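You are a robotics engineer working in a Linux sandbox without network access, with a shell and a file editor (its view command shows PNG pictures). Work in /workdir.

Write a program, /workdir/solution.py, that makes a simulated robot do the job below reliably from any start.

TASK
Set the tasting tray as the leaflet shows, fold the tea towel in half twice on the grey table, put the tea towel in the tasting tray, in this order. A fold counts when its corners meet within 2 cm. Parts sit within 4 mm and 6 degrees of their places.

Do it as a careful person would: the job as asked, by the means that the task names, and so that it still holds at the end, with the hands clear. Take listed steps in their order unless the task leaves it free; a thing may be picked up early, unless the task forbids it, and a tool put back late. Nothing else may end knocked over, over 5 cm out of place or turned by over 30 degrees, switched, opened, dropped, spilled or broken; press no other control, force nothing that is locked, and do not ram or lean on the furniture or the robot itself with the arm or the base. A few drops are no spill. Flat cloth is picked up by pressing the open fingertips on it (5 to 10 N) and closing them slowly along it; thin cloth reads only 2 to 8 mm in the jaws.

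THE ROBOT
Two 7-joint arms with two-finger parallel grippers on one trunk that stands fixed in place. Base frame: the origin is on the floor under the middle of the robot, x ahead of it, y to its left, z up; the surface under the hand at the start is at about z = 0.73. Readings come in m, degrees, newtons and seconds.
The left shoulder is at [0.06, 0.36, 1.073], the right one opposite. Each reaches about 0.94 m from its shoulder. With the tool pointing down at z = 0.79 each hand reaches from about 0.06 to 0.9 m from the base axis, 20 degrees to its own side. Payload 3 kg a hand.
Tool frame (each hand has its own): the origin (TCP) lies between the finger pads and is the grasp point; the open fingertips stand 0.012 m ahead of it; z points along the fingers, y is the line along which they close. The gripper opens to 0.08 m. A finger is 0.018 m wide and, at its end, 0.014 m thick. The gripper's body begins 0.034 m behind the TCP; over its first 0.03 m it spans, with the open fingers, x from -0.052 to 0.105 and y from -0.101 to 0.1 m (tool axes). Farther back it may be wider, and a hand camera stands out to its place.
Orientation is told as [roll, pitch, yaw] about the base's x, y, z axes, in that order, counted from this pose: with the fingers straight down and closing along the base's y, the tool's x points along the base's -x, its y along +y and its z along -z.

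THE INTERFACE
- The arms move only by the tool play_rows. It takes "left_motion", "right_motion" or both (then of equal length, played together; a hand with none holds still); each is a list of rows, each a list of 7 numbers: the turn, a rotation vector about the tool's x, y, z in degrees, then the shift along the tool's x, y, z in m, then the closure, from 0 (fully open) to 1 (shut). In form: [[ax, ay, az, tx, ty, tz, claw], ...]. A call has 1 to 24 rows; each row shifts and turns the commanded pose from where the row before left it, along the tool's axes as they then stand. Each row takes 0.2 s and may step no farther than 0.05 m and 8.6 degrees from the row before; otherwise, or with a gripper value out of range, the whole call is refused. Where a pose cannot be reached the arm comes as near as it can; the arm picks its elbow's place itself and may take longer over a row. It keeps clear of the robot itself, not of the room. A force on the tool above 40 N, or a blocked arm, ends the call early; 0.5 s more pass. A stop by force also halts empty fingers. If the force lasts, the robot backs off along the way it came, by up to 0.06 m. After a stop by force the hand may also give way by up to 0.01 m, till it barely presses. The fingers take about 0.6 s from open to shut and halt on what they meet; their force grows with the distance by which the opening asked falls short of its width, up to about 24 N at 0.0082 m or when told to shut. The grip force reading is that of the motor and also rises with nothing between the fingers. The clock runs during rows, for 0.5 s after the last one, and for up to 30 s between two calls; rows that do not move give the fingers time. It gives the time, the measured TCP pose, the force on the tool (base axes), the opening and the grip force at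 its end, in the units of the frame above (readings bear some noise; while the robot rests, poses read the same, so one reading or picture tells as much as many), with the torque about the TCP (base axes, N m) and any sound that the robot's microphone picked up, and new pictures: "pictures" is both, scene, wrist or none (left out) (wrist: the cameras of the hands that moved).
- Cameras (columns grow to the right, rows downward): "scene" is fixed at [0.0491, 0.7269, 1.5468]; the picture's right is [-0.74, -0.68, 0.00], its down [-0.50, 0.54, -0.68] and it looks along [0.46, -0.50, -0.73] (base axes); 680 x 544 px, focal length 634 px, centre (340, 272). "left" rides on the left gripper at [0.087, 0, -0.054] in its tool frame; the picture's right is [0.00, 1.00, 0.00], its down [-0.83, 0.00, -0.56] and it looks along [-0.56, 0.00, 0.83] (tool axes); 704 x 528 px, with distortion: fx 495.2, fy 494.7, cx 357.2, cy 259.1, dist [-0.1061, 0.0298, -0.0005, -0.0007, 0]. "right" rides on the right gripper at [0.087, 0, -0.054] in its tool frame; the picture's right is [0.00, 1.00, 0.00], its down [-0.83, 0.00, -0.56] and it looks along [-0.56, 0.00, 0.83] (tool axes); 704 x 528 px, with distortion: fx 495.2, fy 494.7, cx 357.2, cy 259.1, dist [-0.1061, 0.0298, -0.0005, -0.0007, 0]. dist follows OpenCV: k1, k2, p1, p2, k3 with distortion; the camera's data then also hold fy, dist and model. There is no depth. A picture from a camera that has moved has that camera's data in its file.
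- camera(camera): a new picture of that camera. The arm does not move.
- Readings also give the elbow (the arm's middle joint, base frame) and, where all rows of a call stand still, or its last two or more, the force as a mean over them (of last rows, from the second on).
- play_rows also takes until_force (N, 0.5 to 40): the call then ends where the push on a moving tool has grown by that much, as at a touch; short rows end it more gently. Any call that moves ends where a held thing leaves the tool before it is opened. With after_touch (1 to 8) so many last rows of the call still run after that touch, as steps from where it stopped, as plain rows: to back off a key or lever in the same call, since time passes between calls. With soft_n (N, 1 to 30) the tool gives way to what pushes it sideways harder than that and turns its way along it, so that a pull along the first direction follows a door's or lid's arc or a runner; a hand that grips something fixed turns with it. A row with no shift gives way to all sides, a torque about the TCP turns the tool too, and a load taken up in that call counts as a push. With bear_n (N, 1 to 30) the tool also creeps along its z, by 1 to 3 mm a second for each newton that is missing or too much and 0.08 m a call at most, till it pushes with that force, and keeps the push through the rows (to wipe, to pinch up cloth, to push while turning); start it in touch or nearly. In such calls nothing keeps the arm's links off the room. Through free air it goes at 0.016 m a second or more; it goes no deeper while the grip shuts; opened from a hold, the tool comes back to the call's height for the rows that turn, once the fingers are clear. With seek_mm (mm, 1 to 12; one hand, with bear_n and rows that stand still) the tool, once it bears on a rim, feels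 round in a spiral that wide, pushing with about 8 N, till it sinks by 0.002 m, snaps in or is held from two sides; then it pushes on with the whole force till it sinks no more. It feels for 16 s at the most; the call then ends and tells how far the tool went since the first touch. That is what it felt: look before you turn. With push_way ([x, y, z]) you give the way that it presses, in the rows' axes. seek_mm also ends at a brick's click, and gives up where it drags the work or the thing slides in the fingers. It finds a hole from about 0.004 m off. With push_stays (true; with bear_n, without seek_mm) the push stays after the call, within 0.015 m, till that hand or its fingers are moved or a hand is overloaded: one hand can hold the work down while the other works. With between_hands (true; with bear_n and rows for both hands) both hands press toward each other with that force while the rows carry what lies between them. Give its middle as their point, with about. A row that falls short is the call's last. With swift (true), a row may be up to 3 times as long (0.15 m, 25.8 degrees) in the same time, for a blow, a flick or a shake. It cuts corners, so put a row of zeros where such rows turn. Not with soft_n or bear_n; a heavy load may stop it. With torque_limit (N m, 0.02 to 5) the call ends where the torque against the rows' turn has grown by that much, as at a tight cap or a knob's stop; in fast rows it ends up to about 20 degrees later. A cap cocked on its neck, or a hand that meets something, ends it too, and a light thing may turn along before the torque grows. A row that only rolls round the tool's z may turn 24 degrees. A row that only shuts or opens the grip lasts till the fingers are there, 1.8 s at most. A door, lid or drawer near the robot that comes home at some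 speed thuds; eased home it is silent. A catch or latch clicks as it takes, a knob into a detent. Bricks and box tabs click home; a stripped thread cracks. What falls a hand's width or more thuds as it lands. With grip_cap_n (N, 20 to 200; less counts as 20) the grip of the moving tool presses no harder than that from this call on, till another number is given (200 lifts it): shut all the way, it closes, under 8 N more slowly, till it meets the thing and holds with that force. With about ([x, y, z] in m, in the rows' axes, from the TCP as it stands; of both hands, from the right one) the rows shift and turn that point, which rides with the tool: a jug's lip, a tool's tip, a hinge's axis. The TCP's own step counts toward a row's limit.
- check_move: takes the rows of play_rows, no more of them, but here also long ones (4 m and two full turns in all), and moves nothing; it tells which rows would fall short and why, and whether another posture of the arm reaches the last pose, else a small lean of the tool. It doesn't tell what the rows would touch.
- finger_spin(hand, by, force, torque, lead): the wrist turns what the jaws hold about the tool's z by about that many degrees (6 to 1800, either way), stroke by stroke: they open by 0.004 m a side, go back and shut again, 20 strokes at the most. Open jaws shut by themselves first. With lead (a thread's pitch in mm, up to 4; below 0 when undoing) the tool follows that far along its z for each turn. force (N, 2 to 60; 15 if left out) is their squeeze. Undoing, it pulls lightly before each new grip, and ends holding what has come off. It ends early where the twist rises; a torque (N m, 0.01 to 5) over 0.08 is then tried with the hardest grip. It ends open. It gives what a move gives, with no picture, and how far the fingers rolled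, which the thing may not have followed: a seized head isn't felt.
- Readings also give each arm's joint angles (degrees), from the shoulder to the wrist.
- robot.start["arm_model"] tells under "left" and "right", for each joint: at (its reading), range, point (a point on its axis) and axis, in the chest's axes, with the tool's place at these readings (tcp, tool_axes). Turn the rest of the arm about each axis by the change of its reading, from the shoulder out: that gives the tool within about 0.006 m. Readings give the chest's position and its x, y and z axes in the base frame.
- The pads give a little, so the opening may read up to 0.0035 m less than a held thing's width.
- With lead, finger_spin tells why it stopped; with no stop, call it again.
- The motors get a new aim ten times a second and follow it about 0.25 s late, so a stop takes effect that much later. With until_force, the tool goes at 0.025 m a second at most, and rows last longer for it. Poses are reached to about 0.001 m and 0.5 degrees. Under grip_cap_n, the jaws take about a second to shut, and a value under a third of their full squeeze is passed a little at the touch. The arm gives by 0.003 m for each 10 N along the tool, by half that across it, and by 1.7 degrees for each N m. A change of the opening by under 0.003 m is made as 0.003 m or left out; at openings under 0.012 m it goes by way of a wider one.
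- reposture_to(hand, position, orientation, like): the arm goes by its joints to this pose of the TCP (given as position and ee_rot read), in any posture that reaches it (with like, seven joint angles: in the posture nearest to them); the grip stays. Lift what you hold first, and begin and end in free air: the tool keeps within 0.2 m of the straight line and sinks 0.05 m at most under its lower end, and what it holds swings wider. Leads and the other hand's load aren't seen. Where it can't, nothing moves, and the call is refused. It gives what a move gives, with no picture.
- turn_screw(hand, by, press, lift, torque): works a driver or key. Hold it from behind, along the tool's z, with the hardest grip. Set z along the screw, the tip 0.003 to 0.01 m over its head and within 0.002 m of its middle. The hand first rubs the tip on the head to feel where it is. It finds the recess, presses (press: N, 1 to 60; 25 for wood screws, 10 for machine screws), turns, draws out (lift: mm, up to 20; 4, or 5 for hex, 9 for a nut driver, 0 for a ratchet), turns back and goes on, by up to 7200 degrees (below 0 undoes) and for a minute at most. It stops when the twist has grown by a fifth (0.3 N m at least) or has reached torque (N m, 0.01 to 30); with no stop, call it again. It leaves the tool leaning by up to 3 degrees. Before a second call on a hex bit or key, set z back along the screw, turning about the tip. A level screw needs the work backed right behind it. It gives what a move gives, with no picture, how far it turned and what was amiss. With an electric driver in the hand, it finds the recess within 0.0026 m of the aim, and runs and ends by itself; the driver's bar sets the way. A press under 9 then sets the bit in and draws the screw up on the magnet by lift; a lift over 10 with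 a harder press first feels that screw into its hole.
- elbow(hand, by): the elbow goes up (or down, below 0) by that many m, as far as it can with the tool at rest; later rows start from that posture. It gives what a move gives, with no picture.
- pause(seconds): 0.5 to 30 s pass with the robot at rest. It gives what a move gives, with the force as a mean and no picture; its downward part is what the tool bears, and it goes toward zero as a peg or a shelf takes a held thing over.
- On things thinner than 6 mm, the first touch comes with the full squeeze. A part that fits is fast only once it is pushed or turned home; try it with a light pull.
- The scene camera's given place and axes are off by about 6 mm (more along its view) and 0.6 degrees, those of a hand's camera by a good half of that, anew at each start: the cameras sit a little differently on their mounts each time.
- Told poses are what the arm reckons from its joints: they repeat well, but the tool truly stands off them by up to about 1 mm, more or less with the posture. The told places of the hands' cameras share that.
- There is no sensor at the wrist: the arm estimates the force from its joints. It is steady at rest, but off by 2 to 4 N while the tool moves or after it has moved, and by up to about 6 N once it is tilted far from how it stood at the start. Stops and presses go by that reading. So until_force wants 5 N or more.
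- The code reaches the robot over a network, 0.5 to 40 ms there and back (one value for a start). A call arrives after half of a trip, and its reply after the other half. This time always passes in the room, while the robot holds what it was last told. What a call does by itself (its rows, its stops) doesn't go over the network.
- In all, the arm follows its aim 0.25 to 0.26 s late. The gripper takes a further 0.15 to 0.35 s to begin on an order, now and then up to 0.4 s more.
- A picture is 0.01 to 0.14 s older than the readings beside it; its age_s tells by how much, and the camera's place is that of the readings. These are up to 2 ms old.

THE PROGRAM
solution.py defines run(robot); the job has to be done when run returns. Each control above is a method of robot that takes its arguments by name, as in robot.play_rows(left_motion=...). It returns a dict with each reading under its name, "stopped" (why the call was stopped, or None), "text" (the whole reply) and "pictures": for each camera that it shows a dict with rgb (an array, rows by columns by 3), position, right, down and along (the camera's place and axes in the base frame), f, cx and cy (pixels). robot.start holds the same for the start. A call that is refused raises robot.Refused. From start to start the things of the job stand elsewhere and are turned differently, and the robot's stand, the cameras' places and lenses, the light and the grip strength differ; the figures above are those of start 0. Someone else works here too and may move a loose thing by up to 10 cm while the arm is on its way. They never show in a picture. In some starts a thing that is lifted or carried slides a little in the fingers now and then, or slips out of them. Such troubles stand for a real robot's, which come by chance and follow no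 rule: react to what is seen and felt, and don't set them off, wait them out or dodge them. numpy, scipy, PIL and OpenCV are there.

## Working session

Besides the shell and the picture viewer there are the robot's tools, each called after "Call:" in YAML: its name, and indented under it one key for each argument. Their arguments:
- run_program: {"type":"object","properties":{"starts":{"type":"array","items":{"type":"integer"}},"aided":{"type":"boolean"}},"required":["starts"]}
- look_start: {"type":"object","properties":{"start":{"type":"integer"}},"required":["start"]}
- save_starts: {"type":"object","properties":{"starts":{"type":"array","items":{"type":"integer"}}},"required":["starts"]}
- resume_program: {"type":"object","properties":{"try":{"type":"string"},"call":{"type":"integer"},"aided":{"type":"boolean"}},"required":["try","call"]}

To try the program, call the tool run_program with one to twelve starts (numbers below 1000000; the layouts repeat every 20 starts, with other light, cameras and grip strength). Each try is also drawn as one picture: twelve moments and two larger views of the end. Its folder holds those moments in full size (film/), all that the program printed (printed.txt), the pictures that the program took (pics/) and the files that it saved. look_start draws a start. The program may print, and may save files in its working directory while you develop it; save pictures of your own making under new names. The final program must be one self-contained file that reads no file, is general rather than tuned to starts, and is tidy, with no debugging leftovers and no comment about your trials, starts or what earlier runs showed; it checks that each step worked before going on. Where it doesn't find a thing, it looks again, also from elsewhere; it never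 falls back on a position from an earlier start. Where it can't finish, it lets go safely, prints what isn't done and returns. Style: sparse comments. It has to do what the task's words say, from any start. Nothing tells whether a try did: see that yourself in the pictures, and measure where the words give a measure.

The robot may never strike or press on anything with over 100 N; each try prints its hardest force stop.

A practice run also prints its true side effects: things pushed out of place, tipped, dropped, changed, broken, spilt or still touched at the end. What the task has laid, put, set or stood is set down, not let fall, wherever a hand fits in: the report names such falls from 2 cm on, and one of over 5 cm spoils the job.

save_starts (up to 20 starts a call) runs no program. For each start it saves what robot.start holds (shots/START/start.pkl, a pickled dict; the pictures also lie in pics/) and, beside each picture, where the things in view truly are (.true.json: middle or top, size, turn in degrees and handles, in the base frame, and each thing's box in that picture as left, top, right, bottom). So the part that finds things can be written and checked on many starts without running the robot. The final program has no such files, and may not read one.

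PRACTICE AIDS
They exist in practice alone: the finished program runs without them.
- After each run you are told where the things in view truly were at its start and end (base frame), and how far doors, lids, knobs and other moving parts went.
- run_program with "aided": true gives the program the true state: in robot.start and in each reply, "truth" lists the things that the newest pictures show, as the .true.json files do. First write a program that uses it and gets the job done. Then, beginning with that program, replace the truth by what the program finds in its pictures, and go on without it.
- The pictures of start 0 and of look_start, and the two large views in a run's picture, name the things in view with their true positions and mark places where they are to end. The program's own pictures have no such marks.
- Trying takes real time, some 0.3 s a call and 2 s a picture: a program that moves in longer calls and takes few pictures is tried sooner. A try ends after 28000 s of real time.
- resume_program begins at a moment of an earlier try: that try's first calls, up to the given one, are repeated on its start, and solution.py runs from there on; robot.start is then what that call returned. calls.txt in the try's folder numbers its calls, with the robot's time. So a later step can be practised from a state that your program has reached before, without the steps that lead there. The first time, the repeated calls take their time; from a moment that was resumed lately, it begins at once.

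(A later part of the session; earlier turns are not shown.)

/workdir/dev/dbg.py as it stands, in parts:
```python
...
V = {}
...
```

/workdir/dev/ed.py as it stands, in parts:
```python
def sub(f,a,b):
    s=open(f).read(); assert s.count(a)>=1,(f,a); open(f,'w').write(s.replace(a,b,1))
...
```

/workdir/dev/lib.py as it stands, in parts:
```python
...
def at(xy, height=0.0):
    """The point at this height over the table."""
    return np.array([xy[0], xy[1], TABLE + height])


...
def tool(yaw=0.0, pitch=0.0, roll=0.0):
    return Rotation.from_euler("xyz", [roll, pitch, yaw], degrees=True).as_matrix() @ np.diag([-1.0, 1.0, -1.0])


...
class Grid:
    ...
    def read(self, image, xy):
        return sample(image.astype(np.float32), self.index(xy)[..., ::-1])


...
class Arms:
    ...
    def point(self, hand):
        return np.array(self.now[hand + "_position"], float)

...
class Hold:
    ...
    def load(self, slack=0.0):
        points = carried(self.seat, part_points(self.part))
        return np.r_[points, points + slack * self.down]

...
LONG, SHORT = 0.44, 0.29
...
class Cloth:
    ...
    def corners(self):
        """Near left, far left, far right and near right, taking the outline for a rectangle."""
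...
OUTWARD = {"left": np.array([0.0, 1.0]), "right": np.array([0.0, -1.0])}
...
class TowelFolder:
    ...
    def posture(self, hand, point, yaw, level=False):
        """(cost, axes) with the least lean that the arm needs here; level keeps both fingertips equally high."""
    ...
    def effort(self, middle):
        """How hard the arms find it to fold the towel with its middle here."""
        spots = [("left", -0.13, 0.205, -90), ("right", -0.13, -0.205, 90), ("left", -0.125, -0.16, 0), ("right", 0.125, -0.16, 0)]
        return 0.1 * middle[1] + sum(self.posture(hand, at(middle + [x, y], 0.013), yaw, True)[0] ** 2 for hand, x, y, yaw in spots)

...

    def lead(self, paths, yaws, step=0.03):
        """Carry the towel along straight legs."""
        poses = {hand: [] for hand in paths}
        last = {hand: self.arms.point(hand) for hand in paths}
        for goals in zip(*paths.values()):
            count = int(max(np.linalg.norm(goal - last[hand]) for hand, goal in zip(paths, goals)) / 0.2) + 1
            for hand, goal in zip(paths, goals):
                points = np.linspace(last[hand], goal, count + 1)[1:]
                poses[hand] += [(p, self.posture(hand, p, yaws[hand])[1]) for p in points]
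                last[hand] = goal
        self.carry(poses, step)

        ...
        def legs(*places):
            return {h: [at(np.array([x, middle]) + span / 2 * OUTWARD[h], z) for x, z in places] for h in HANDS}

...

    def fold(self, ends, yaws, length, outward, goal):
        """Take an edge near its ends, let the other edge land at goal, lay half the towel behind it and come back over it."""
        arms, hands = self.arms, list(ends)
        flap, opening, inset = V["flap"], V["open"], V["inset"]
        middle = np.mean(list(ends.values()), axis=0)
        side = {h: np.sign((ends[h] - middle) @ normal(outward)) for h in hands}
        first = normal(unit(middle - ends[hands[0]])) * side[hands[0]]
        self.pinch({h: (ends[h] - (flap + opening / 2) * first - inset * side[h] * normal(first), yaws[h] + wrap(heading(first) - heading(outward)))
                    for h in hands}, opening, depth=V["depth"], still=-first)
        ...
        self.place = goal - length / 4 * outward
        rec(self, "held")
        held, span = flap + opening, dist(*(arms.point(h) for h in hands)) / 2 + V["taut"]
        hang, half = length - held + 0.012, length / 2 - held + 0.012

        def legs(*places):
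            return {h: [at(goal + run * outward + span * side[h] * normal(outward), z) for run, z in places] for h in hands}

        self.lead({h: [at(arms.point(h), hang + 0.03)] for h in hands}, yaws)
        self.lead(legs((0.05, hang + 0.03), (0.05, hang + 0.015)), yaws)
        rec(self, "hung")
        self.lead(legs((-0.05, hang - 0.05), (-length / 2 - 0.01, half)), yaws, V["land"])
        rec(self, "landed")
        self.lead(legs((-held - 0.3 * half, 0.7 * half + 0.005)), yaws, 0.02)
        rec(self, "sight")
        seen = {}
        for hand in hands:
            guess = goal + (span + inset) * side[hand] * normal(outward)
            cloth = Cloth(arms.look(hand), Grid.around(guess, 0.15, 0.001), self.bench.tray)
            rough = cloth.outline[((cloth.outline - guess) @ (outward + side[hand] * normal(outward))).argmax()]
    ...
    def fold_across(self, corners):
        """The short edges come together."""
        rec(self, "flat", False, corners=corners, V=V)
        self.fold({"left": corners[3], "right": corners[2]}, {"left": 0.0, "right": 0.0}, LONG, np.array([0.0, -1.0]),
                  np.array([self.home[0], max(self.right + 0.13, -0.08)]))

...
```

```bash
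cd /workdir; cat src/00_head.py src/30_arms.py src/50_cloth.py
```

```text
"""Set the tasting tray, fold the tea towel in half twice and put it in the tray."""
from dataclasses import dataclass
from itertools import permutations

import cv2
import numpy as np
from scipy import ndimage
from scipy.optimize import least_squares
from scipy.spatial.transform import Rotation

TABLE = 0.73
HANDS = ("left", "right")
SHOULDER = {"left": np.array([0.06, 0.36, 1.073]), "right": np.array([0.06, -0.36, 1.073])}
PARK = {"left": np.array([0.42, 0.45, 1.1]), "right": np.array([0.42, -0.42, 1.1])}
LENS = np.array([0.087, 0.0, -0.054])
LENS_AXIS = np.array([-0.56, 0.0, 0.83])
UP = np.array([0.0, 0.0, 1.0])


class Trouble(Exception):
    """A step did not work; it may be tried again."""


def unit(v):
    v = np.asarray(v, float)
    return v / max(np.linalg.norm(v), 1e-9)


def dist(a, b):
    return float(np.linalg.norm(np.asarray(a)[:2] - np.asarray(b)[:2]))


def at(xy, height=0.0):
    """The point at this height over the table."""
    return np.array([xy[0], xy[1], TABLE + height])


def heading(v):
    return float(np.degrees(np.arctan2(v[1], v[0])))


def way(degrees):
    return np.array([np.cos(np.radians(degrees)), np.sin(np.radians(degrees))])


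def wrap(degrees):
    return (degrees + 180) % 360 - 180


def spin(degrees):
    return Rotation.from_euler("z", degrees, degrees=True).as_matrix()


def tool(yaw=0.0, pitch=0.0, roll=0.0):
    return Rotation.from_euler("xyz", [roll, pitch, yaw], degrees=True).as_matrix() @ np.diag([-1.0, 1.0, -1.0])


def frame(point, axes):
    return np.r_[np.c_[axes, point], [[0, 0, 0, 1]]]


def carried(matrix, points):
    return points @ matrix[:3, :3].T + matrix[:3, 3]


def ramp(value, low, high):
    return np.clip((value - low) / (high - low), 0, 1)


def block(x, y, z, step=0.008):
    """Points that fill a box."""
    axes = [np.linspace(a, b, int(np.ceil(abs(b - a) / step)) + 1) for a, b in (x, y, z)]
    return np.stack(np.meshgrid(*axes), -1).reshape(-1, 3)


# ---------------------------------------------------------------- the arms

def hand_points(width):
    """The hand with its camera, in the tool's axes."""
    tip = block((-0.009, 0.009), (width / 2, width / 2 + 0.014), (-0.005, 0.012))
    root = block((-0.012, 0.012), (width / 2 + 0.008, width / 2 + 0.026), (-0.034, -0.014))
    return np.r_[tip, root, tip * [1, -1, 1], root * [1, -1, 1],
                 block((-0.026, 0.026), (-0.103, 0.103), (-0.034, -0.034)),
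                 block((-0.03, 0.03), (-0.103, 0.103), (-0.11, -0.07), 0.04),
                 block((-0.053, -0.026), (-0.019, 0.019), (-0.08, -0.043), 0.013),
                 block((0.072, 0.112), (-0.016, 0.016), (-0.08, -0.044), 0.014),
                 block((0.03, 0.07), (0, 0), (-0.07, -0.07), 0.02),
                 block((-0.05, 0.05), (-0.05, 0.05), (-0.26, -0.11), 0.05)]


def strain(hand, point, axes):
    """0 where the arm stands easily, over 1 where it cannot stand."""
    reach = point - 0.207 * axes[:, 2] - SHOULDER[hand]
    outward = unit(reach - axes[:, 2] * (reach @ axes[:, 2]))
    span = np.linalg.norm(reach - 0.088 * outward)
    twist = np.degrees(np.arctan2(np.cross(-axes[:, 0], outward) @ axes[:, 2], -axes[:, 0] @ outward))
    inward = twist if hand == "right" else -twist
    return max(0.0, (0.29 - span) / 0.075, (span - 0.64) / 0.07, (-inward - 85) / 28, (inward - 120) / 50)


def between(a, b, t):
    turn = Rotation.from_matrix(a[1].T @ b[1]).as_rotvec()
    return a[0] + (b[0] - a[0]) * t, a[1] @ Rotation.from_rotvec(turn * t).as_matrix()


class Arms:
    def __init__(self, robot):
        self.robot, self.now = robot, robot.start
        self.opening = {h: 0.08 if self.width(h) > 0.07 else 0.0 for h in HANDS}
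        self.mount = {h: np.zeros(6) for h in HANDS}
        self.lens = {h: np.linalg.inv(frame(*self.pose(h))) @ camera_frame(self.now["pictures"][h]) for h in HANDS}

    def point(self, hand):
        return np.array(self.now[hand + "_position"], float)

    def axes(self, hand):
        roll, pitch, yaw = self.now[hand + "_ee_rot"]
        return tool(yaw, pitch, roll)

    def pose(self, hand):
        return self.point(hand), self.axes(hand)

    def width(self, hand):
        return self.now[hand + "_gripper_width"]

    def force(self, hand):
        return np.array(self.now[hand + "_contact_force"], float)

    def look(self, hand):
        picture = self.robot.camera(camera=hand)["pictures"][hand]
        return View(picture, self.lens[hand], self.width(hand), self.mount[hand])

    def play(self, rows, **options):
        """Play rows for each hand; returns why they stopped early, if they did."""
        for k in range(0, len(next(iter(rows.values()))), 24):
            motions = {hand + "_motion": some[k:k + 24] for hand, some in rows.items()}
            self.now = self.robot.play_rows(pictures="none", **motions, **options)
            if self.now["stopped"]:
                return self.now["stopped"]
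        return None

    def follow(self, paths, step=0.04, **options):
        """Lead each hand through its (point, axes) poses, in step with the other."""
        last = {hand: self.pose(hand) for hand in paths}
        rows = {hand: [] for hand in paths}
        for goals in zip(*paths.values()):
            legs = {hand: (last[hand], (np.asarray(p, float), axes)) for hand, (p, axes) in zip(paths, goals)}
            count = int(np.ceil(max(max(np.linalg.norm(b[0] - a[0]) / step, 1e-3,
                                        np.degrees(Rotation.from_matrix(a[1].T @ b[1]).magnitude()) / 8)
                                    for a, b in legs.values())))
            for hand, leg in legs.items():
                for k in range(count):
                    (p, axes), (q, turned) = between(*leg, k / count), between(*leg, (k + 1) / count)
                    turn = Rotation.from_matrix(axes.T @ turned).as_rotvec(degrees=True)
                    rows[hand].append([*turn.tolist(), *((q - p) @ axes).tolist(), 1 - self.opening[hand] / 0.08])
                last[hand] = leg[1]
        return self.play(rows, **options)

    def move(self, hand, point, axes=None, step=0.04, **options):
        return self.follow({hand: [(point, self.axes(hand) if axes is None else axes)]}, step, **options)

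    def shift(self, hands, by, step=0.04, **options):
        return self.follow({h: [(self.point(h) + by, self.axes(h))] for h in hands}, step, **options)

    def settle(self, hand, point, axes, step=0.02):
        for _ in range(3):
            stopped = self.move(hand, point, axes, step)
            if stopped or np.linalg.norm(self.point(hand) - point) < 0.0007:
                return stopped
        return None

    def grip(self, hands, opening, rows=1, still=np.zeros(3)):
        """Set the opening; the finger on the side that still points to keeps its place."""
        steps = {}
        for hand in hands:
            widths = np.linspace(min(self.width(hand), 0.08), opening, rows + 1)
            steps[hand] = [[0.0] * 3 + ((a - b) / 2 * still @ self.axes(hand)).tolist() + [float(np.clip(1 - b / 0.08, 0, 1))]
                           for a, b in zip(widths, widths[1:])]
            self.opening[hand] = opening
        return self.play(steps)

    def wait(self, seconds):
        self.now = self.robot.pause(seconds=seconds)

    def untangle(self, hand):
        """Near its limits an arm swings the elbow out and keeps it there; bring it back in free air."""
        joints = self.now[hand + "_joint angles"]
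        if abs(joints[2]) > 60 or abs(joints[0]) > 90:
            try:
                self.now = self.robot.reposture_to(hand=hand, position=PARK[hand].tolist(), orientation=[0, 0, 0],
                                                   like=[0, -20, 0, 140, 0, 60, 0])
            except self.robot.Refused:
                pass


class Bench:
    """What is known of the table, and how to move over it."""

    def __init__(self, robot):
        self.arms = Arms(robot)
        self.tray = None
        self.near_edge = None
        self.leaflet = None
        self.loose = {}
        self.seated = []

    def foot_of(self, part):
        return at(self.tray.pocket(part.pocket), part.seat) if part in self.seated else self.loose.get(part)

    def leaflet_x(self, y):
        return self.leaflet[0] + self.leaflet[1] * y

    def room(self, points, without=()):
        """The least gap between these points and the things on the table."""
        height, gaps = points[:, 2] - TABLE, [np.ones(len(points))]
        for part in LEAFLET_ORDER:
            foot = self.foot_of(part)
            if foot is not None and part not in without:
                gaps.append(np.maximum(np.linalg.norm(points[:, :2] - foot[:2], axis=1) - part.radius,
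                                       points[:, 2] - foot[2] - part.height))
        if self.tray and "tray" not in without:
            local = self.tray.local(points)
            gaps.append(np.maximum(self.tray.gap(points), height - np.where(local[:, 0] > 0.04, WALL, DECK)))
        if self.leaflet and self.tray:
            before = (self.leaflet_x(points[:, 1]) + 0.5 * height - points[:, 0]) * 0.89 - 0.004
            gaps.append(np.max([before, height - 0.27, 0.11 - self.tray.local(points)[:, 1]], axis=0))
        return float(np.min(gaps))

    def travel(self, hand, point, axes, load=None, without=(), margin=0.012, step=0.04):
        """Go up, across and down, as low as clears everything; it ends higher if there is no room."""
        arms = self.arms
        body = hand_points(max(arms.width(hand), arms.opening[hand]))
        body = body if load is None else np.r_[body, load]
        point = np.array(point, float)
        while self.room(body @ axes.T + point, without) < min(margin, 0.008) and point[2] < 1.12:
            point[2] += 0.004
        start, goal = arms.pose(hand), (point, axes)
        detours = [0.0] if load is None or dist(start[0], point) < 0.1 else [0.0, 0.05, 0.1]
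        sideways = np.cross(UP, unit((point - start[0]) * [1, 1, 0])) * np.sign(start[0][1] - point[1])
        long_way = abs(heading(-start[1][:, 0]) - heading(-axes[:, 0])) > 180

        def route(level, detour):
            a, b = ((np.r_[p[:2], max(p[2], level)], r) for p, r in (start, goal))
            if long_way:
                return [a, ((a[0] + b[0]) / 2, tool()), b]
            return [a] + [(p + detour * sideways, r) for p, r in (between(a, b, t) for t in (0.3, 0.8)) if detour] + [b]

        def clear(poses):
            for a, b in zip(poses, poses[1:]):
                turn = np.degrees(Rotation.from_matrix(a[1].T @ b[1]).magnitude())
                for t in np.linspace(0, 1, int(max(dist(a[0], b[0]) / 0.012, turn / 6)) + 2):
                    p, r = between(a, b, t)
                    if self.room(body @ r.T + p, without) <= margin:
                        return False
            return True

        routes = (route(level, d) for level in np.arange(min(start[0][2], point[2]), 1.12, 0.01) for d in detours)
        path = next(filter(clear, routes), route(1.12, 0.0))
        path = ([path[0]] * 2 if path[0][0][2] > start[0][2] + 0.002 else []) + path[1:]
        path += [path[-1], goal] if path[-1][0][2] > point[2] + 0.002 else []
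        stopped = arms.follow({hand: path}, step)
        if stopped or np.linalg.norm(arms.point(hand) - point) > 0.012:
            raise Trouble(f"the {hand} hand did not arrive ({stopped})")

    def park(self, hand):
        self.travel(hand, PARK[hand], tool())
        self.arms.untangle(hand)

    def viewpoint(self, hand, target, distance, yaw=0.0, pitch=30.0):
        """A pose with the target in the middle of the hand's picture."""
        def cost(pose, change):
            tight = ramp(self.room(hand_points(0.08) @ pose[1].T + pose[0]), 0.03, 0.0)
            return change + 3 * strain(hand, *pose) ** 2 + 9 * tight

        options = []
        for turn in (0, -20, 20):
            for lean in range(-15, 56, 5):
                axes = tool(yaw + turn, lean)
                pose = (target - axes @ (LENS + distance * LENS_AXIS), axes)
                options.append((cost(pose, abs(lean - pitch) / 30 + abs(turn) / 30), pose))
        return min(options, key=lambda o: o[0])[1]

    def look_at(self, hand, target, distance, yaw=0.0, pitch=30.0):
        self.arms.opening[hand] = 0.08
        self.travel(hand, *self.viewpoint(hand, target, distance, yaw, pitch), margin=0.025, step=0.048)
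        return self.arms.look(hand)

    def find_tray(self):
        places = [(0.5, -0.33), (0.42, -0.42), (0.62, -0.3), (0.4, -0.15), (0.6, -0.55), (0.55, 0.0), (0.45, -0.65)]
        for xy in ([self.tray.row] if self.tray else []) + places:
            view = self.look_at("right", at(xy), 0.48)
            score, tray = spot_tray(view, Grid.around(xy, 0.36, 0.001), self.seated)
            note("tray", round(score, 2), tray)
            if score > 0.5:
                self.tray = tray
                return view
        raise Trouble("the tray was not found")

    def note_borders(self, view):
        low = self.tray.spot(0, 0.12) - [0.22, 0]
        edge, leaflet = spot_borders(view, Grid(low, low + [0.7, 0.55], 0.001))
        self.near_edge, self.leaflet = edge or self.near_edge, leaflet or self.leaflet

    def calibrate(self, hand, views, marks_in, layout, slack):
        """Fit the camera's offset on its mount; marks_in(view) gives the points of the layout that a view shows."""
        mount = self.arms.mount[hand]
        counts = {}
        for depth in (0.0, -0.005, 0.005, -0.01, 0.01):
            mount[:] = [0, 0, depth, 0, 0, 0]
            counts[depth] = sum(len(marks_in(view)) for view in views)
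            if counts[depth] >= 2.5 * len(views):
                break
        mount[2] = max(counts, key=counts.get)
        for _ in range(2):
            marks = [marks_in(view) for view in views]
            if sum(len(m) > 1 for m in marks) < len(views) - 1:
                return False
            fitted, misfit = fit_mount(list(zip(views, marks)), mount, layout, slack)
            note("mount", hand, np.round(fitted * 1e3, 1), round(misfit, 2), [len(m) for m in marks], counts)
            if misfit > 1.5:
                return False
            mount[:] = fitted
        return True

    def calibrate_right(self):
        """On the tray's pockets."""
        for _ in range(3):
            views = [self.find_tray()]
            views += [self.look_at("right", at(self.tray.row, DECK), distance, yaw, 15)
                      for yaw, distance in ((75, 0.24), (-75, 0.24), (0, 0.2))]
            layout = {k: at(self.tray.pocket(k), DECK) for k in range(3)}
            if self.calibrate("right", views, lambda view: fit_pockets(view, self.tray)[1], layout, 0.05):
                self.tray = fit_pockets(views[-1], self.tray)[0] or self.tray
                return
        raise Trouble("the views of the tray do not agree")

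    def calibrate_left(self):
        """On the loose parts, whose places the right hand's camera has given."""
        self.park("right")
        known = {part: foot + UP * part.face[0][0] for part, foot in self.loose.items()}
        target = np.mean(sorted(known.values(), key=lambda p: dist(p, SHOULDER["left"]))[:3], axis=0)
        views = [self.look_at("left", target, distance, yaw, 15) for yaw, distance in ((0, 0.42), (-100, 0.27), (-30, 0.25))]

        def marks_in(view):
            feet = {part: fit_part(view, part, foot) for part, foot in self.loose.items() if view.sees(known[part])}
            return {part: foot + UP * part.face[0][0] for part, foot in feet.items()
                    if foot is not None and dist(foot, known[part]) < 0.025}

        self.calibrate("left", views, marks_in, known, 0.002)
        self.park("left")



# ---------------------------------------------------------------- seeing the towel

LONG, SHORT = 0.44, 0.29


def normal(v):
    return np.array([-v[1], v[0]])


def disc(radius):
    return cv2.getStructuringElement(cv2.MORPH_ELLIPSE, (2 * radius + 1,) * 2)


@dataclass
class Tip:
    point: np.ndarray
    inward: np.ndarray
    angle: float


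class Cloth:
    """The towel's outline on a level plane, as one picture shows it."""

    def __init__(self, view, grid, tray, height=0.003):
        self.grid = grid
        rgb, valid = view.chart(grid, height)
        r, b = hues(blur(rgb, 1.0))
        grey = valid & (is_grey(r, b) > 0.5) & (rgb.mean(2) > 35)
        r, b = (v - (np.median(v[grey]) if grey.sum() > 2000 else 0) for v in (r, b))
        green = (-(r + b) / 2).astype(np.float32)
        local = tray.local(grid.points())
        allowed = valid & ~((local[..., 0] < 0.045) & (local[..., 1] < 0.125)) & (rgb.max(2) > 14)
        deep = allowed & (green > 0.15) & (r < -0.12) & (b < -0.05)
        deep = cv2.morphologyEx(deep.astype(np.uint8), cv2.MORPH_OPEN, disc(2))
        beside = cv2.dilate(deep, disc(12))
        bare = grey & (beside == 0) & (np.abs(green) < 0.05)
        green -= cv2.blur(green * bare, (81, 81)) / (cv2.blur(bare.astype(np.float32), (81, 81)) + 0.01)
        # The pale stripes are only a little greener than the table.
        pale = allowed & (green > np.maximum(0.038, 0.45 * cv2.dilate(green * deep, disc(2)))) & (r < 0.05)
        mask = cv2.morphologyEx(pale.astype(np.uint8) & beside, cv2.MORPH_OPEN, disc(1))
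        mask = cv2.morphologyEx(mask, cv2.MORPH_CLOSE, disc(7))
        contours = cv2.findContours(mask, cv2.RETR_EXTERNAL, cv2.CHAIN_APPROX_NONE)[0]
        contour = max(contours, key=cv2.contourArea, default=np.zeros((1, 1, 2), np.int32))
        self.mask = cv2.drawContours(np.zeros_like(mask), [contour], 0, 1, -1)
        self.area = self.mask.sum() * grid.cell ** 2
        self.middle = grid.xy(ndimage.center_of_mass(self.mask))
        self.outline = ndimage.gaussian_filter1d(grid.xy(contour[:, 0, ::-1]), 1.5, axis=0, mode="wrap")
        self.seen = grid.read(cv2.erode(np.pad(valid[1:-1, 1:-1], 1).astype(np.uint8), disc(3)), self.outline) > 0.5
        self.whole = self.seen.mean() > 0.985
        a, c = slopes(blur(np.log(rgb[..., 0] + 8), 1.0))
        weave = (a + 1j * c) ** 4 / (a * a + c * c + 1e-6) ** 1.5 * cv2.erode(self.mask, disc(3))
        self.weave = [blur(v, 9) for v in (weave.real, weave.imag, np.abs(weave))]

    def covers(self, xy):
        return self.grid.read(self.mask, np.asarray(xy)) > 0.5

    def tips(self):
        """The outline's convex corners."""
        points = self.outline
        before, after = (np.roll(points, n, 0) - points for n in (28, -28))
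        before, after = (v / (np.linalg.norm(v, axis=1)[:, None] + 1e-9) for v in (before, after))
        angle = np.degrees(np.arccos(np.clip((before * after).sum(1), -1, 1)))
        angle[~self.covers(points + 0.006 * (before + after)) | ~self.seen] = 180
        sharp = (angle < 130) & (angle == ndimage.minimum_filter1d(angle, 61, mode="wrap"))
        return [Tip(points[k], unit(before[k] + after[k]), angle[k]) for k in np.nonzero(sharp)[0]]

    def farthest(self, origin):
        """The outline's tip that lies farthest from this point."""
        point = self.outline[np.linalg.norm(self.outline - origin[:2], axis=1).argmax()]
        near = block((-0.05, 0.05), (-0.05, 0.05), (0, 0), 0.003)[:, :2]
        near = near[np.linalg.norm(near, axis=1) < 0.05]
        inside = self.covers(point + near)
        return Tip(point, unit(near[inside].sum(0)), 360 * inside.mean())

    def deepest(self):
        return self.grid.xy(np.unravel_index(cv2.distanceTransform(self.mask, cv2.DIST_L2, 3).argmax(), self.mask.shape))

    def checks(self, points):
        """The way that the checks run at these points, as a fourfold angle in complex form."""
        real, imag, total = (self.grid.read(v, points) for v in self.weave)
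        return (real + 1j * imag) / (total + 1e-3)

    def long_edge(self):
        """The two ends of the neatest long edge that lies on top, across the table; the checks run with it."""
        best = (np.inf, None)
        for corner, end in permutations(self.tips(), 2):
            along, length = unit(end.point - corner.point), dist(corner.point, end.point)
            side = np.sign(corner.inward @ normal(along)) * normal(along)
            if (70 < corner.angle < 122 and 0.4 < corner.inward @ along < 0.9 and end.inward @ along < -0.3
                    and abs(along[1]) > 0.6 and 0.8 * LONG < length < 1.06 * LONG):
                ways = self.checks(corner.point + 0.028 * side + np.arange(0.04, 0.27, 0.01)[:, None] * along)
                first = ways[:5].mean()
                parallel = (first / complex(*along) ** 4).real / (abs(first) + 0.02)
                steady = (ways[11:].mean() * first.conjugate()).real / (abs(first) + 0.1)
                flaws = abs(length - LONG) / 0.02 + sum(max(0, tip.angle - 98) for tip in (corner, end)) / 15 - 0.3 * side[0]
                note("   edge", (corner.point * 1e3).round(), (end.point * 1e3).round(), round(steady, 2), round(parallel, 2), round(flaws, 2))
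                if parallel > 0.84 and steady > 0.38:
                    best = min(best, (flaws, (corner, end)), key=lambda e: e[0])
        return best[1]

    def side(self, start, end):
        """The outline near the start of this side, as a line (point, direction)."""
        along = unit(end - start)
        run, off = (self.outline - start) @ along, (self.outline - start) @ normal(along)
        step = np.roll(self.outline, 5, 0) - np.roll(self.outline, -5, 0)
        near = (run > 0.012) & (run < 0.08) & (np.abs(off) < 0.03) & self.seen
        near &= np.abs(step @ along) > 2 * np.abs(step @ normal(along))
        if near.sum() < 15:
            return None
        middle = np.median(self.outline[near], axis=0)
        if np.ptp(run[near]) < 0.04:
            return middle, along
        line = cv2.fitLine((self.outline[near] * 1e3).astype(np.float32), cv2.DIST_L1, 0, 0.01, 0.01).ravel()
        return line[2:] / 1e3, line[:2].astype(float)

    def corner(self, guess, first, second):
        """Where the two sides meet that run from about here in these directions, or None."""
        for _ in range(2):
            lines = [self.side(guess, guess + direction) for direction in (first, second)]
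            if not all(lines) or abs(lines[0][1] @ normal(lines[1][1])) < 0.5:
                return None
            (p, u), (q, v) = lines
            guess = p + u * ((q - p) @ normal(v)) / (u @ normal(v))
        return guess

    def corners(self):
        """Near left, far left, far right and near right, taking the outline for a rectangle."""
        box = cv2.boxPoints(cv2.minAreaRect((self.outline * 1e3).astype(np.float32))).astype(float) / 1e3
        middle = box.mean(0)
        box = sorted(box, key=lambda p: -heading(p - middle))
        box = [self.outline[((self.outline - middle) @ (unit(box[k] - box[k - 1]) + unit(box[k] - box[k - 3]))).argmax()]
               for k in range(4)]
        fitted = [self.corner(box[k], box[k - 1] - box[k], box[k - 3] - box[k]) for k in range(4)]
        return np.array([rough if fine is None else fine for rough, fine in zip(box, fitted)])

    def raggedness(self, corners):
        """How far the outline and the figure of these corners part."""
        figure = np.concatenate([np.linspace(corners[k - 1], corners[k], 150) for k in range(4)])
        gaps = np.linalg.norm(figure[:, None] - self.outline[::2], axis=2)
        return float(max(gaps.min(0).max(), gaps.min(1).max()))
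```

```bash
cd /workdir; cat dev/dbg.py dev/r1.py dev/r2.py mk rs dev/dat.py dev/t6.py dev/pics.py dev/ed.py dev/k1.py; cat dev/states.py | cut -c1-300
```

```text
import time as _time, pickle as _pickle
_log = open("log.txt", "w", buffering=1)
_trace = open("trace.txt", "w", buffering=1)
_t0 = _time.time()
_n = [0, 0.0]
np.set_printoptions(suppress=True, linewidth=200, legacy="1.25")
def note(*a):
    print("%4.0f %4.0f #%d" % (_time.time() - _t0, _n[1], _n[0]), *a, file=_log)
class Traced:
    def __init__(self, robot):
        self._r = robot; self.start = robot.start; self.Refused = robot.Refused; self.truth = {}
        self._see(robot.start)
        try: _pickle.dump(Arms(robot).lens, open("lens.pkl", "wb"))
        except Exception: pass
    def _see(self, r):
        for t in r.get("truth") or []:
            if "centre" in t or t["name"] not in self.truth: self.truth[t["name"]] = t
    def __getattr__(self, name):
        f = getattr(self._r, name)
        def g(**k):
            r = f(**k); _n[0] += 1; self.last = r; _n[1] = r.get("time", _n[1]); self._see(r)
            s = "#%d %.1f %s " % (_n[0], _n[1], name)
            for h in ("left", "right"):
                if h + "_motion" in k:
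                    m = np.array(k[h + "_motion"])
                    s += "%s[%d %s c%.2f] p%s r%s f%s w%.4f g%.0f " % (h[0].upper(), len(m), (m[:, 3:6].sum(0) * 1e3).round(1), m[-1, 6], np.array(r[h + "_position"]), np.array(r[h + "_ee_rot"]), np.array(r[h + "_contact_force"]), r[h + "_gripper_width"], r[h + "_grip_force"])
            s += str({a: b for a, b in k.items() if "motion" not in a and a != "pictures"}) + " " + str(r.get("stopped") or "")
            extra = [l for l in r.get("text", "").splitlines() if l.strip() and not l.startswith(("left_", "right_", "time", "chest", "stopped", "right joints", "left joints"))]
            print(s, *([] if name == "camera" else extra), file=_trace)
            return r
        return g
TRUE = dict(zip([p.name for p in LEAFLET_ORDER], ['tasting cup', 'infuser basket', 'cup lid', 'sand timer', 'leaf caddy', 'caddy lid']))
def spy(folder, shot=True):
    robot = folder.arms.robot
    if not robot.truth: return ""
    if shot: robot.camera(camera="scene")
    t = robot.truth.get("tea towel")
    if not t or "own_corners" not in t: return "?"
    c = np.array(t["own_corners"])
    return "T%s o%.2f S%d/%d" % (str((c * 1e3 - [0, 0, 730]).round().astype(int).tolist()).replace(" ", ""), t["lies_open"], round(max(np.linalg.norm(p - q) for p in c for q in c) * 1e3), round(max(dist(p, q) for p in c for q in c) * 1e3))
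import json as _json
_data = open("data.txt", "w", buffering=1)
V = {}
def rec(folder, tag, shot=True, **k):
    robot = folder.arms.robot
    if shot and robot.truth: robot.camera(camera="scene")
    t = robot.truth.get("tea towel") or {}
    A = folder.arms
    d = dict(tag=tag, n=_n[0], t=_n[1], T=t.get("own_corners"), top=t.get("top_z"), **{h: A.point(h).tolist() + A.now[h + "_ee_rot"] + [A.width(h)] for h in HANDS}, **k)
    print(_json.dumps(d, default=lambda a: np.asarray(a).tolist()), file=_data)
def draw_variants(rng):
    for k, o in CHOICES.items(): V[k] = o[rng.integers(len(o))]
def run(robot):
    bench = Bench(Traced(robot))
    try:
        bench.park("left")
        bench.calibrate_right()
        setter = TraySetter(bench)
        setter.survey(CUP)
        bench.calibrate_left()
        setter.run()
        view = bench.find_tray()
        bench.park("right")
        note("DONE", bench.near_edge, bench.leaflet)
        _pickle.dump((bench.tray.row, bench.tray.yaw, bench.near_edge, bench.leaflet, bench.arms.mount, _n[0]), open("state.pkl", "wb"))
    except Trouble as t:
        note("GAVE UP", t)
def run(robot):
    bench = Bench(Traced(robot))
    try:
        bench.park("left")
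        bench.calibrate_right()
        setter = TraySetter(bench)
        setter.survey(CUP)
        bench.calibrate_left()
        setter.run()
        _pickle.dump((bench.tray.row, bench.tray.yaw, bench.near_edge, bench.leaflet, bench.arms.mount, _n[0]), open("state.pkl", "wb"))
        f = TowelFolder(bench); t0 = _n[1]; done = 0
        note("TRAYDONE", bench.near_edge, bench.leaflet, f.home - [f.near, f.right])
        rng = np.random.default_rng(int(abs(bench.tray.row[0]) * 1e7) % 100000); draw_variants(rng)
        while _n[1] - t0 < BUDGET and done < CYCLES:
            try:
                if f.folds == 0: draw_variants(rng)
                if f.step():
                    done += 1; note("CYCLE", done)
                    if done < CYCLES: f.fetch(f.look())
            except Trouble as t:
                note("TROUBLE", t); f.recover()
    except Trouble as t:
        note("GAVE UP", t)
#!/bin/bash
# usage: ./mk [extra files]  -> solution.py ; lib.py holds the sources without extras
cd /workdir; cat src/*.py > dev/lib.py; cat src/*.py "$@" > solution.py; python3 -m py_compile solution.py
#!/bin/bash
# rs RUN STEPS [extra python]: build a towel-only resume program
cd /workdir; echo "RUN='$1'; STEPS=$2; $3" > /tmp/cfg.py; ./mk dev/dbg.py dev/states.py dev/x1.py /tmp/cfg.py
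import json,sys,numpy as np
def rows(run): return [json.loads(l) for l in open(f'/workdir/runs/{run}/data.txt')]
mm=lambda a: str((np.array(a)*1e3).round().astype(int).tolist()).replace(' ','')
if __name__=='__main__':
    for d in rows(sys.argv[1]):
        if len(sys.argv)>2 and not int(sys.argv[2])<=d['n']<=int(sys.argv[3]): continue
        hs=[mm(np.array(d[h][:3])-[0,0,.73])+' w%.1f'%(d[h][6]*1e3) for h in ('left','right') if d[h][2]<.9]
        if d['tag']=='seen': print(d['n'],'seen',mm(d['guess']),d['seen'] and mm(d['seen']))
        elif d['tag']!='flat': print(d['n'],d['tag'],mm(np.array(d['T'])-[0,0,.73]),*hs)
import sys; sys.path.insert(0,'/workdir/dev')
import lib; lib.note=lambda *a: print(*a) if VERB else None
from load import *
import pickle
VERB=False
exec(open('/workdir/dev/states.py').readline())
def tray_of(run):
    f=f'/workdir/runs/{run}/state.pkl'
    if os.path.exists(f): s=pickle.load(open(f,'rb')); return Tray(np.array(s[0]),s[1])
    k=run.split('_')[1]
    for n,s in STATES.items():
        if n.split('_')[1]==k: return Tray(np.array(s[0]),s[1])
    return Tray(np.array([.3,-.6]),0)
def draw(run,v,half=None,quad=False,height=.003,scale=1):
    c=v.place+v.pose()[1][:,2]*(v.place[2]-TABLE)/-v.pose()[1][2,2]
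    g=Grid.around(c,.42,.001); cl=Cloth(v,g,tray_of(run),height)
    rgb,ok=v.chart(g,height); im=np.ascontiguousarray((rgb*ok[...,None]).astype(np.uint8)[...,::-1])
    im=cv2.resize(im,None,fx=scale,fy=scale)
    px=lambda p: tuple(int(round((x+.5)*scale-.5)) for x in g.index(p)[::-1])
    for p in cl.outline[::3]: cv2.circle(im,px(p),0,(255,0,255),-1)
    for t in cl.tips(): cv2.line(im,px(t.point),px(t.point+.02*t.inward),(0,255,255),1); cv2.putText(im,str(int(t.angle)),px(t.point-.012*t.inward),0,.4,(0,255,255))
    e=cl.long_edge()
    if e: cv2.line(im,px(e[0].point),px(e[1].point),(255,255,0),1)
    if quad:
        q=cl.corners()
        for p in q: cv2.circle(im,px(p),4,(0,0,255),1)
    m=np.array(px(cl.middle)); h=(np.array(half or (.19,.26))*1000*scale).astype(int)
    im=np.pad(im,((600,600),(600,600),(0,0)))[m[1]+600-h[0]:m[1]+600+h[0],m[0]+600-h[1]:m[0]+600+h[1]]
    return cl,np.ascontiguousarray(im)
if __name__=='__main__':
    out=[];names=[]; VERB=True
    for a in sys.argv[1:]:
        run,ks=a.split('@'); S,log=load(run)
        for k in ks.split(','):
            k=[c for c in S if S[c].hand=='left'][0] if k=='L' else int(k)
            cl,im=draw(run,S[k].view(),quad=True); out.append(im); names.append(f'{run}@{k}')
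            q=cl.corners(); print(names[-1],'area %.4f'%cl.area,cl.whole,np.array([dist(q[i],q[i-1]) for i in range(4)])*1e3,'rag %.1f'%(cl.raggedness(q)*1e3))
    mont(out,'/workdir/view/a.png',3,1,names)
import sys; sys.path.insert(0,'/workdir/dev')
from load import *
# pics.py scale cols run@n,n,... (scene pictures are cropped round the table)
scale,cols=float(sys.argv[1]),int(sys.argv[2]); out=[];names=[]
for a in sys.argv[3:]:
    run,ks=a.split('@'); d=f'/workdir/runs/{run}'
    fs=[f for f in sorted(os.listdir(d+'/pics'),key=lambda f:int(f.split('_')[0])) if f.endswith('.png') and not f.startswith('000')]
    ns=[int(l.split()[0][1:]) for l in open(d+'/trace.txt') if ' camera {' in l]
    F=dict(zip(ns,fs[-len(ns):]))
    for k in ks.split(','):
        f=F[int(k)]; im=cv2.imread(d+'/pics/'+f)
        if 'scene' in f: im=cv2.resize(im[60:420,100:580],(704,528),interpolation=cv2.INTER_CUBIC)
        out.append(im); names.append(f'{run}@{k}')
mont(out,'/workdir/view/a.png',cols,scale,names)
def sub(f,a,b):
    s=open(f).read(); assert s.count(a)>=1,(f,a); open(f,'w').write(s.replace(a,b,1))
def cut(f,a,b,new):
    s=open(f).read(); i=s.index(a); j=len(s) if b is None else s.index(b,i); open(f,'w').write(s[:i]+new+s[j:])
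H='/workdir/src/00_head.py'; V='/workdir/src/10_view.py'; T='/workdir/src/40_tray.py'; A='/workdir/src/30_arms.py'; P='/workdir/src/20_parts.py'
C='/workdir/src/50_cloth.py'; W='/workdir/src/60_towel.py'
def run(robot):
    A = Arms(robot)
    A.follow({h: [(PARK[h], tool())] for h in HANDS})
    def check(paths):
        rows = {}
        for h, path in paths.items():
            last, rows[h + "_motion"] = A.pose(h), []
            for p, r in path:
                rows[h + "_motion"].append([*Rotation.from_matrix(last[1].T @ r).as_rotvec(degrees=True).tolist(), *((p - last[0]) @ last[1]).tolist(), 1.0])
                last = (p, r)
        return robot.check_move(**rows)
    r = check({"left": [(at((.43, -.04), .3), tool())], "right": [(at((.667, -.04), .3), tool())]})
    note(r)
    for near in (.215, .315, .415, .465):
      for far_hand in HANDS:
        for tilt in (0, 1, 2):
          s = ""
          for y in (-.25, -.15, -.05, .05, .15, .3):
            for z in (.014, .2, .41):
                paths = {}
                for h in HANDS:
                    sg = 1 if h == "left" else -1
                    x = near + (.29 if h == far_hand else .05)
                    ax = tool(0, 0, -sg * 20) if tilt == 1 else tool(0, 15 if h == far_hand else -15) if tilt == 2 else tool()
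                    paths[h] = [(at((x, y + sg * .25), max(z, .1)), ax), (at((x, y), z), ax)]
                t = check(paths)["text"]
                s += "X" if "other arm" in t else "r" if "short" in t and "row 2" in t else "."
            s += " "
          note(near, far_hand.ljust(5), tilt, s)
STATES = {'011_start0': ([0.5100313563477294, -0.26285266461778567], -0.5, (0.4159999999999999, -1.86019653227127e-15), (0.8220000000000001, -1.86019653227127e-15), {'left': [-0.003261188939259531, 0.00285963612042636, -0.002844721929785366, -0.0023162159363691783, 0.009591174156343576, -0.004599524
def restore(robot, run):
    robot = Traced(robot)
    if not all(h in (robot.start.get("pictures") or {}) for h in HANDS):
        robot.start = dict(robot.start, pictures={h: robot.camera(camera=h)["pictures"][h] for h in HANDS})
    bench = Bench(robot)
    _pickle.dump(bench.arms.lens, open("lens.pkl", "wb"))
    row, yaw, bench.near_edge, bench.leaflet, mount = STATES[run]
    bench.tray, bench.seated = Tray(np.array(row), yaw), list(LEAFLET_ORDER)
    for h in HANDS:
        bench.arms.mount[h][:] = mount[h]
        note("mount", h, np.round(bench.arms.mount[h] * 1e3, 1))
    return bench
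def towel(bench, shot=True):
    if shot: bench.arms.robot.camera(camera="scene")
    t = bench.arms.robot.truth["tea towel"]
    c = np.array(t["own_corners"])
    note("  TOWEL", c.round(3).tolist(), t["lies_open"], {k: v for k, v in t.items() if k not in ("name", "own_corners", "lies_open", "corners", "box", "centre")})
    return c
```

```bash
cd /workdir; ls runs | tail -12; tail -24 runs/046*/log.txt | cut -c10-100; cat dev/x1.py; python3 dev/dat.py 045_start3 | tail -12
```

```text
040_start3
041_start3
042_start3
043_start11
043_start13
043_start16
043_start17
043_start3
043_start9
044_start3
045_start3
046_start16
 #0 0.215 left  0 .r. ... ... ... ... ... 
 #0 0.215 left  1 rr. ... ... ... ... ... 
 #0 0.215 left  2 ..r ... ... ... ... r.. 
 #0 0.215 right 0 ..X .XX r.X ... ... rrr 
 #0 0.215 right 1 ... ... ... ... ... rr. 
 #0 0.215 right 2 ... r.. ... ... ... rrr 
 #0 0.315 left  0 rrr ... ... ... ... ... 
 #0 0.315 left  1 ..r ... ... ... ... ... 
 #0 0.315 left  2 rrr ..r ... ... ... ... 
 #0 0.315 right 0 ..X .XX ..X ... ... rrr 
 #0 0.315 right 1 ... ... ... ... ... r.r 
 #0 0.315 right 2 ..X ... ... ... ..r rrr 
 #0 0.415 left  0 rrr rrr ..X ... ... ..r 
 #0 0.415 left  1 rrr ..r ... ... ... ... 
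 #0 0.415 left  2 rr. rrr rrr ..r ... ... 
 #0 0.415 right 0 .XX .XX XXX ..X rrr rr. 
 #0 0.415 right 1 ... ... ... ... ..r rrr 
 #0 0.415 right 2 ..X ..X ..r rrr rrr ... 
 #0 0.465 left  0 rr. rrr XXr ..X ... r.r 
 #0 0.465 left  1 rrr rrr ..r ... ... ... 
 #0 0.465 left  2 ... rr. rr. rr. ... ..X 
 #0 0.465 right 0 .XX XXX XXX XXr rrr r.. 
 #0 0.465 right 1 ... ... ... ..r rrr rr. 
 #0 0.465 right 2 ..X ... rr. rr. rr. ... 
def run(robot):
    b = restore(robot, RUN)
    f = TowelFolder(b)
    draw_variants(np.random.default_rng(0))
    for _ in range(STEPS):
        try:
            if f.folds == 2 and not V["carry"]:
                c = f.look(); rec(f, "look", corners=c.corners()); break
            if f.step(): break
        except Trouble as t:
            note("TROUBLE", t); f.recover()
14 look [[379,320,7],[645,317,19],[694,-102,7],[415,-109,16]]
22 look [[378,320,7],[661,334,15],[694,-102,7],[415,-109,16]]
34 held [[382,320,8],[663,329,15],[693,-56,3],[411,-72,12]] [431,-42,34] w2.3 [666,-35,31] w2.6
44 look [[395,234,8],[675,240,15],[692,-43,3],[416,-72,9]]
54 hang [[483,-108,382],[509,-152,387],[530,-207,315],[509,-228,306]]
76 hang [[476,-78,211],[494,-165,199],[534,-138,554],[483,-137,561]]
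97 hang [[565,-153,338],[523,-143,567],[529,-70,226],[509,-126,143]]
110 look [[555,389,18],[519,583,-52],[543,355,1],[508,242,12]]
120 hang [[435,-130,176],[603,-155,108],[555,-166,350],[516,-130,591]]
138 hang [[465,-107,339],[523,-149,574],[479,-87,217],[572,-43,129]]
160 hang [[571,-177,172],[542,-108,102],[508,-133,363],[520,-161,563]]
177 drawn [[743,-11,168],[755,-105,297],[719,252,155],[743,328,317]]
```

```bash
cd /workdir; python3 - <<'E'
import json,glob
for k in range(20):
    fs=glob.glob(f'shots/{k}/**/*scene*.true.json',recursive=True)
    t=json.load(open(fs[0]))
    t=t if isinstance(t,list) else t.get('things',t)
    d={x['name']:x for x in t}
    if k==0: print(list(d)); print(d['tea towel'])
    tr=d.get('tasting tray'); 
    c=tr.get('centre') or tr.get('middle')
    print(k,'near %.3f'%(c[0]-.23),'right %.3f'%(c[1]+.105),'leftend %.3f'%(c[1]+.105+.74), 'open',d.get('tea towel',{}).get('lies_open'))
E
```

```text
['tasting cup', 'infuser basket', 'cup lid', 'sand timer', 'leaf caddy', 'caddy lid', 'tea towel', 'grey table', 'tasting tray', 'tasting tray leaflet']
{'name': 'tea towel', 'centre': [0.613, 0.258, 0.751], 'corners': [[0.491, 0.207, 0.733], [0.517, 0.163, 0.745], [0.744, 0.265, 0.733], [0.709, 0.365, 0.731]], 'top_z': 0.791, 'own_corners': [[0.491, 0.207, 0.733], [0.583, 0.197, 0.731], [0.695, 0.37, 0.733], [0.676, 0.229, 0.745]], 'lies_open': 0.19, 'box': [191, 254, 359, 320]}
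0 near 0.415 right -0.160 leftend 0.580 open 0.19
1 near 0.315 right -0.310 leftend 0.430 open 0.25
2 near 0.365 right -0.310 leftend 0.430 open 0.19
3 near 0.365 right -0.210 leftend 0.530 open 0.19
4 near 0.315 right -0.210 leftend 0.530 open 0.2
5 near 0.415 right -0.210 leftend 0.530 open 0.22
6 near 0.415 right -0.310 leftend 0.430 open 0.19
7 near 0.315 right -0.210 leftend 0.530 open 0.18
8 near 0.365 right -0.210 leftend 0.530 open 0.2
9 near 0.265 right -0.210 leftend 0.530 open 0.2
10 near 0.365 right -0.260 leftend 0.480 open 0.2
11 near 0.215 right -0.210 leftend 0.530 open 0.19
12 near 0.415 right -0.210 leftend 0.530 open 0.19
13 near 0.365 right -0.360 leftend 0.380 open 0.19
14 near 0.365 right -0.360 leftend 0.380 open 0.2
15 near 0.415 right -0.310 leftend 0.430 open 0.19
16 near 0.465 right -0.260 leftend 0.480 open 0.22
17 near 0.415 right -0.360 leftend 0.380 open 0.19
18 near 0.315 right -0.210 leftend 0.530 open 0.22
19 near 0.415 right -0.310 leftend 0.430 open 0.2
```

```bash
cd /workdir
python3 - <<'E'
exec(open('dev/ed.py').read())
sub(W,'''    def lead(self, paths, yaws, step=0.03):
        """Carry the towel along straight legs."""
''','''    def lead(self, paths, yaws, step=0.03, splay=0.0):
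        """Carry the towel along straight legs; splay rolls the wrists apart."""
''')
sub(W,'''[(p, self.posture(hand, p, yaws[hand])[1]) for p in points]''','''[(p, tool(yaws[hand], 0, -splay * OUTWARD[hand][1]) if splay else self.posture(hand, p, yaws[hand])[1])
                                for p in points]''')
sub(W,'''def fold(self, ends, yaws, length, outward, goal):''','''def fold(self, ends, yaws, length, outward, goal, splay=0.0):''')
sub(W,'''        self.lead({h: [at(arms.point(h), hang + 0.03)] for h in hands}, yaws)
        self.lead(legs((0.05, hang + 0.03), (0.05, hang + 0.015)), yaws)
''','''        self.lead({h: [at(arms.point(h), 0.12)] for h in hands}, yaws, splay=splay)
        self.lead(legs((0.0, hang + 0.03), (0.05, hang + 0.03), (0.05, hang + 0.015)), yaws, splay=splay)
''')
sub(W,'''yaws, V["land"])''','''yaws, V["land"], splay)''')
sub(W,'''        self.fold({"left": corners[3], "right": corners[2]}, {"left": 0.0, "right": 0.0}, LONG, np.array([0.0, -1.0]),
                  np.array([self.home[0], max(self.right + 0.13, -0.08)]))''','''        self.fold({"left": corners[2], "right": corners[3]}, {"left": 0.0, "right": 0.0}, LONG, np.array([0.0, -1.0]),
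                  np.array([self.home[0], 0.06]), 20.0)''')
sub(W,'''("left", -0.125, -0.16, 0), ("right", 0.125, -0.16, 0)]''','''("left", 0.125, -0.18, 0), ("right", -0.125, -0.18, 0)]''')
E
./rs 012_start3 5 'CHOICES=dict(trail=[.035],lay=[.04],sweep=[1],depth=[.003],taut=[.001],flap=[.016],open=[.05],inset=[.02],land=[.05],over=[.012],carry=[0])'; grep -n "resume" runs/045_start3/*.txt | head -3
```

```text
(no output)
```

Call:
resume_program:
  try: "039_start3"
  call: 303
  aided: true

```text
start 3: the program ran to its end; ended at 610 s after 85 calls; force stops 0; side effects: none; picture: runs/047_start3/film.png
truly, at the start (base frame, m): tasting cup middle [0.478, -0.13, 0.763], turned -100.0 degrees; infuser basket middle [0.587, -0.091, 0.757], turned 41.0 degrees; cup lid middle [0.709, 0.056, 0.743], turned 77.0 degrees; sand timer middle [0.71, -0.126, 0.772], turned -134.0 degrees; leaf caddy middle [0.485, -0.044, 0.753], turned -141.0 degrees; caddy lid middle [0.51, 0.06, 0.742], turned -75.0 degrees; tea towel middle [0.586, 0.281, 0.752], its own corners [[0.465, 0.27, 0.732], [0.576, 0.24, 0.731], [0.716, 0.368, 0.732], [0.685, 0.277, 0.766]], 19% lying open; grey table top [0.68, 0.015, 0.73], turned -90.0 degrees; tasting tray top [0.643, -0.315, 0.736], turned -90.0 degrees; tasting tray middle [0.595, -0.315, 0.744], turned -90.0 degrees; tasting tray leaflet middle [0.868, 0.018, 0.863], turned -90.0 degrees
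truly, at the end (base frame, m): tasting cup middle [0.458, -0.248, 0.769], turned -121.0 degrees; infuser basket middle [0.458, -0.247, 0.787], turned 41.0 degrees; cup lid middle [0.458, -0.246, 0.821], turned 96.0 degrees; sand timer middle [0.458, -0.323, 0.778], turned -55.0 degrees; leaf caddy middle [0.458, -0.388, 0.759], turned 169.0 degrees; caddy lid middle [0.458, -0.388, 0.787], turned -6.0 degrees; tea towel middle [0.542, 0.116, 0.734], its own corners [[0.413, -0.016, 0.731], [0.668, 0.038, 0.731], [0.694, 0.069, 0.733], [0.399, 0.049, 0.732]], 50% lying open; grey table top [0.68, 0.015, 0.73], turned -90.0 degrees; tasting tray top [0.643, -0.315, 0.736], turned -90.0 degrees; tasting tray leaflet middle [0.868, 0.018, 0.863], turned -90.0 degrees; tasting tray middle [0.595, -0.315, 0.744], turned -90.0 degrees
```

```bash
cd /workdir; python3 dev/dat.py 047_start3; grep -v 'mount\|edge' runs/047_start3/log.txt | sed 's/T\[\[.*\]\] o/o/; s/\[\[.*\]\]$//' | cut -c5-150 | tail -22
```

```text
6 look [[356,329,7],[621,321,19],[672,-99,6],[392,-110,16]]
14 look [[379,351,7],[645,326,19],[698,-70,7],[418,-83,16]]
30 drawn [[755,367,337],[769,349,87],[776,-75,69],[755,-77,335]]
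37 look [[387,362,5],[637,337,19],[652,-85,6],[365,-71,13]]
45 look [[397,362,15],[657,337,19],[677,-78,6],[391,-65,13]]
53 look [[398,364,14],[677,357,15],[677,-78,6],[391,-65,13]]
65 held [[398,364,14],[677,357,15],[678,-34,5],[386,-24,4]] [655,-10,34] w2.6 [408,0,31] w2.3
68 hung [[406,22,2],[680,12,13],[689,-10,364],[397,7,361]]
70 landed [[405,29,1],[659,73,1],[688,270,127],[395,290,125]] [665,288,165] w2.6 [416,289,166] w2.3
72 sight [[404,29,1],[659,73,1],[688,170,79],[394,167,83]] [666,177,121] w2.6 [416,176,122] w2.3
73 seen [686,60] None
74 seen [397,60] [401,30]
76 over [[402,32,1],[660,72,1],[686,111,2],[392,96,2]] [659,124,23] w2.6 [413,97,22] w2.3
81 pressed [[405,31,1],[662,72,1],[686,109,2],[394,97,2]] [660,123,17] w2.6 [414,98,16] w2.3
84 opened [[412,-15,1],[668,38,1],[694,68,3],[399,50,2]] [662,99,16] w52.8 [416,74,15] w52.8
  479 #6 LOOK 0 area 0.1257 True [288. 435. 276. 440.] rag 18 o0.96 S532/532 
  479 #6   flat [0.004 0.018 0.001 0.002] [-30. -31.] 0.02 0.01
  485 #10    press left 14.1 [-0.9 -1.7  3. ] [-0.2, -0.1, -43.7] [-0.02 -0.13  0.03] [0.03, -0.1, 0.01]
  491 #14 LOOK 0 area 0.1225 True [292. 410. 277. 434.] rag 18 o0.94 S528/528 
  503 #20    press left 13.7 [-0.2 -1.1  5.9] [0.5, 0.1, -85.2] [-0.02 -0.14 -0.12] [0.02, -0.24, -0.11]
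  506 #22    press right 13.7 [-0.2 -0.4  3.2] [-0.6, -0.1, 94.5] [0.14 0.   0.15] [0.07, -0.01, 0.15]
  515 #25   pinched [0.0033, 0.0036]
  521 #28   span 0.421 [0.0033, 0.0036] 0.04
  542 #37 LOOK 0 area 0.1206 True [273. 435. 289. 442.] rag 19 o0.92 S520/520 
  542 #37   flat [0.007 0.019 0.001 0.002] [-29.  -6.] 0.03 0.01
  548 #41    press left 14.0 [-0.6  0.2  2.6] [0.2, 0.0, -78.4] [-0.06  0.01 -0.07] [-0.02, -0.14, -0.02]
  554 #45 LOOK 0 area 0.1247 True [286. 429. 287. 433.] rag 18 o0.94 S522/522 
  554 #45   flat [0.003 0.018 0.    0.001] [-10.  -3.] 0.01 0.01
  560 #49    press left 15.6 [-0.3 -0.3  0.8] [0.1, -0.1, -46.7] [ 0.   -0.07 -0.11] [-0.01, -0.04, 0.05]
  567 #53 LOOK 0 area 0.1266 True [289. 437. 286. 435.] rag 7 o0.96 S523/523 
  567 #53   flat [0.002 0.002 0.001 0.002] [-9. -1.] 0.01 0.01
  577 #59    press left 14.4 [-1.8  0.6  6.4] [-0.1, -0.3, -1.8] [-0.22  0.02  0.  ] [-0.03, -0.13, -0.09]
  580 #61    press right 13.9 [-2.4  0.2  7.7] [0.0, -0.2, -2.1] [ 0.1  -0.02  0.11] [-0.02, -0.08, 0.09]
  585 #64   pinched [0.0026, 0.0023]
  596 #73 NOT SEEN left
  603 #78    press left 15.9 [-1.9 -0.7  7.4] [0.4, -0.1, 5.9] [0.   0.09 0.01] [0.06, -0.14, -0.03]
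  605 #80    press right 15.6 [-0.3 -1.4  7.1] [0.2, -0.2, 5.9] [ 0.22 -0.3   0.09] [0.19, 0.16, 0.12]
```

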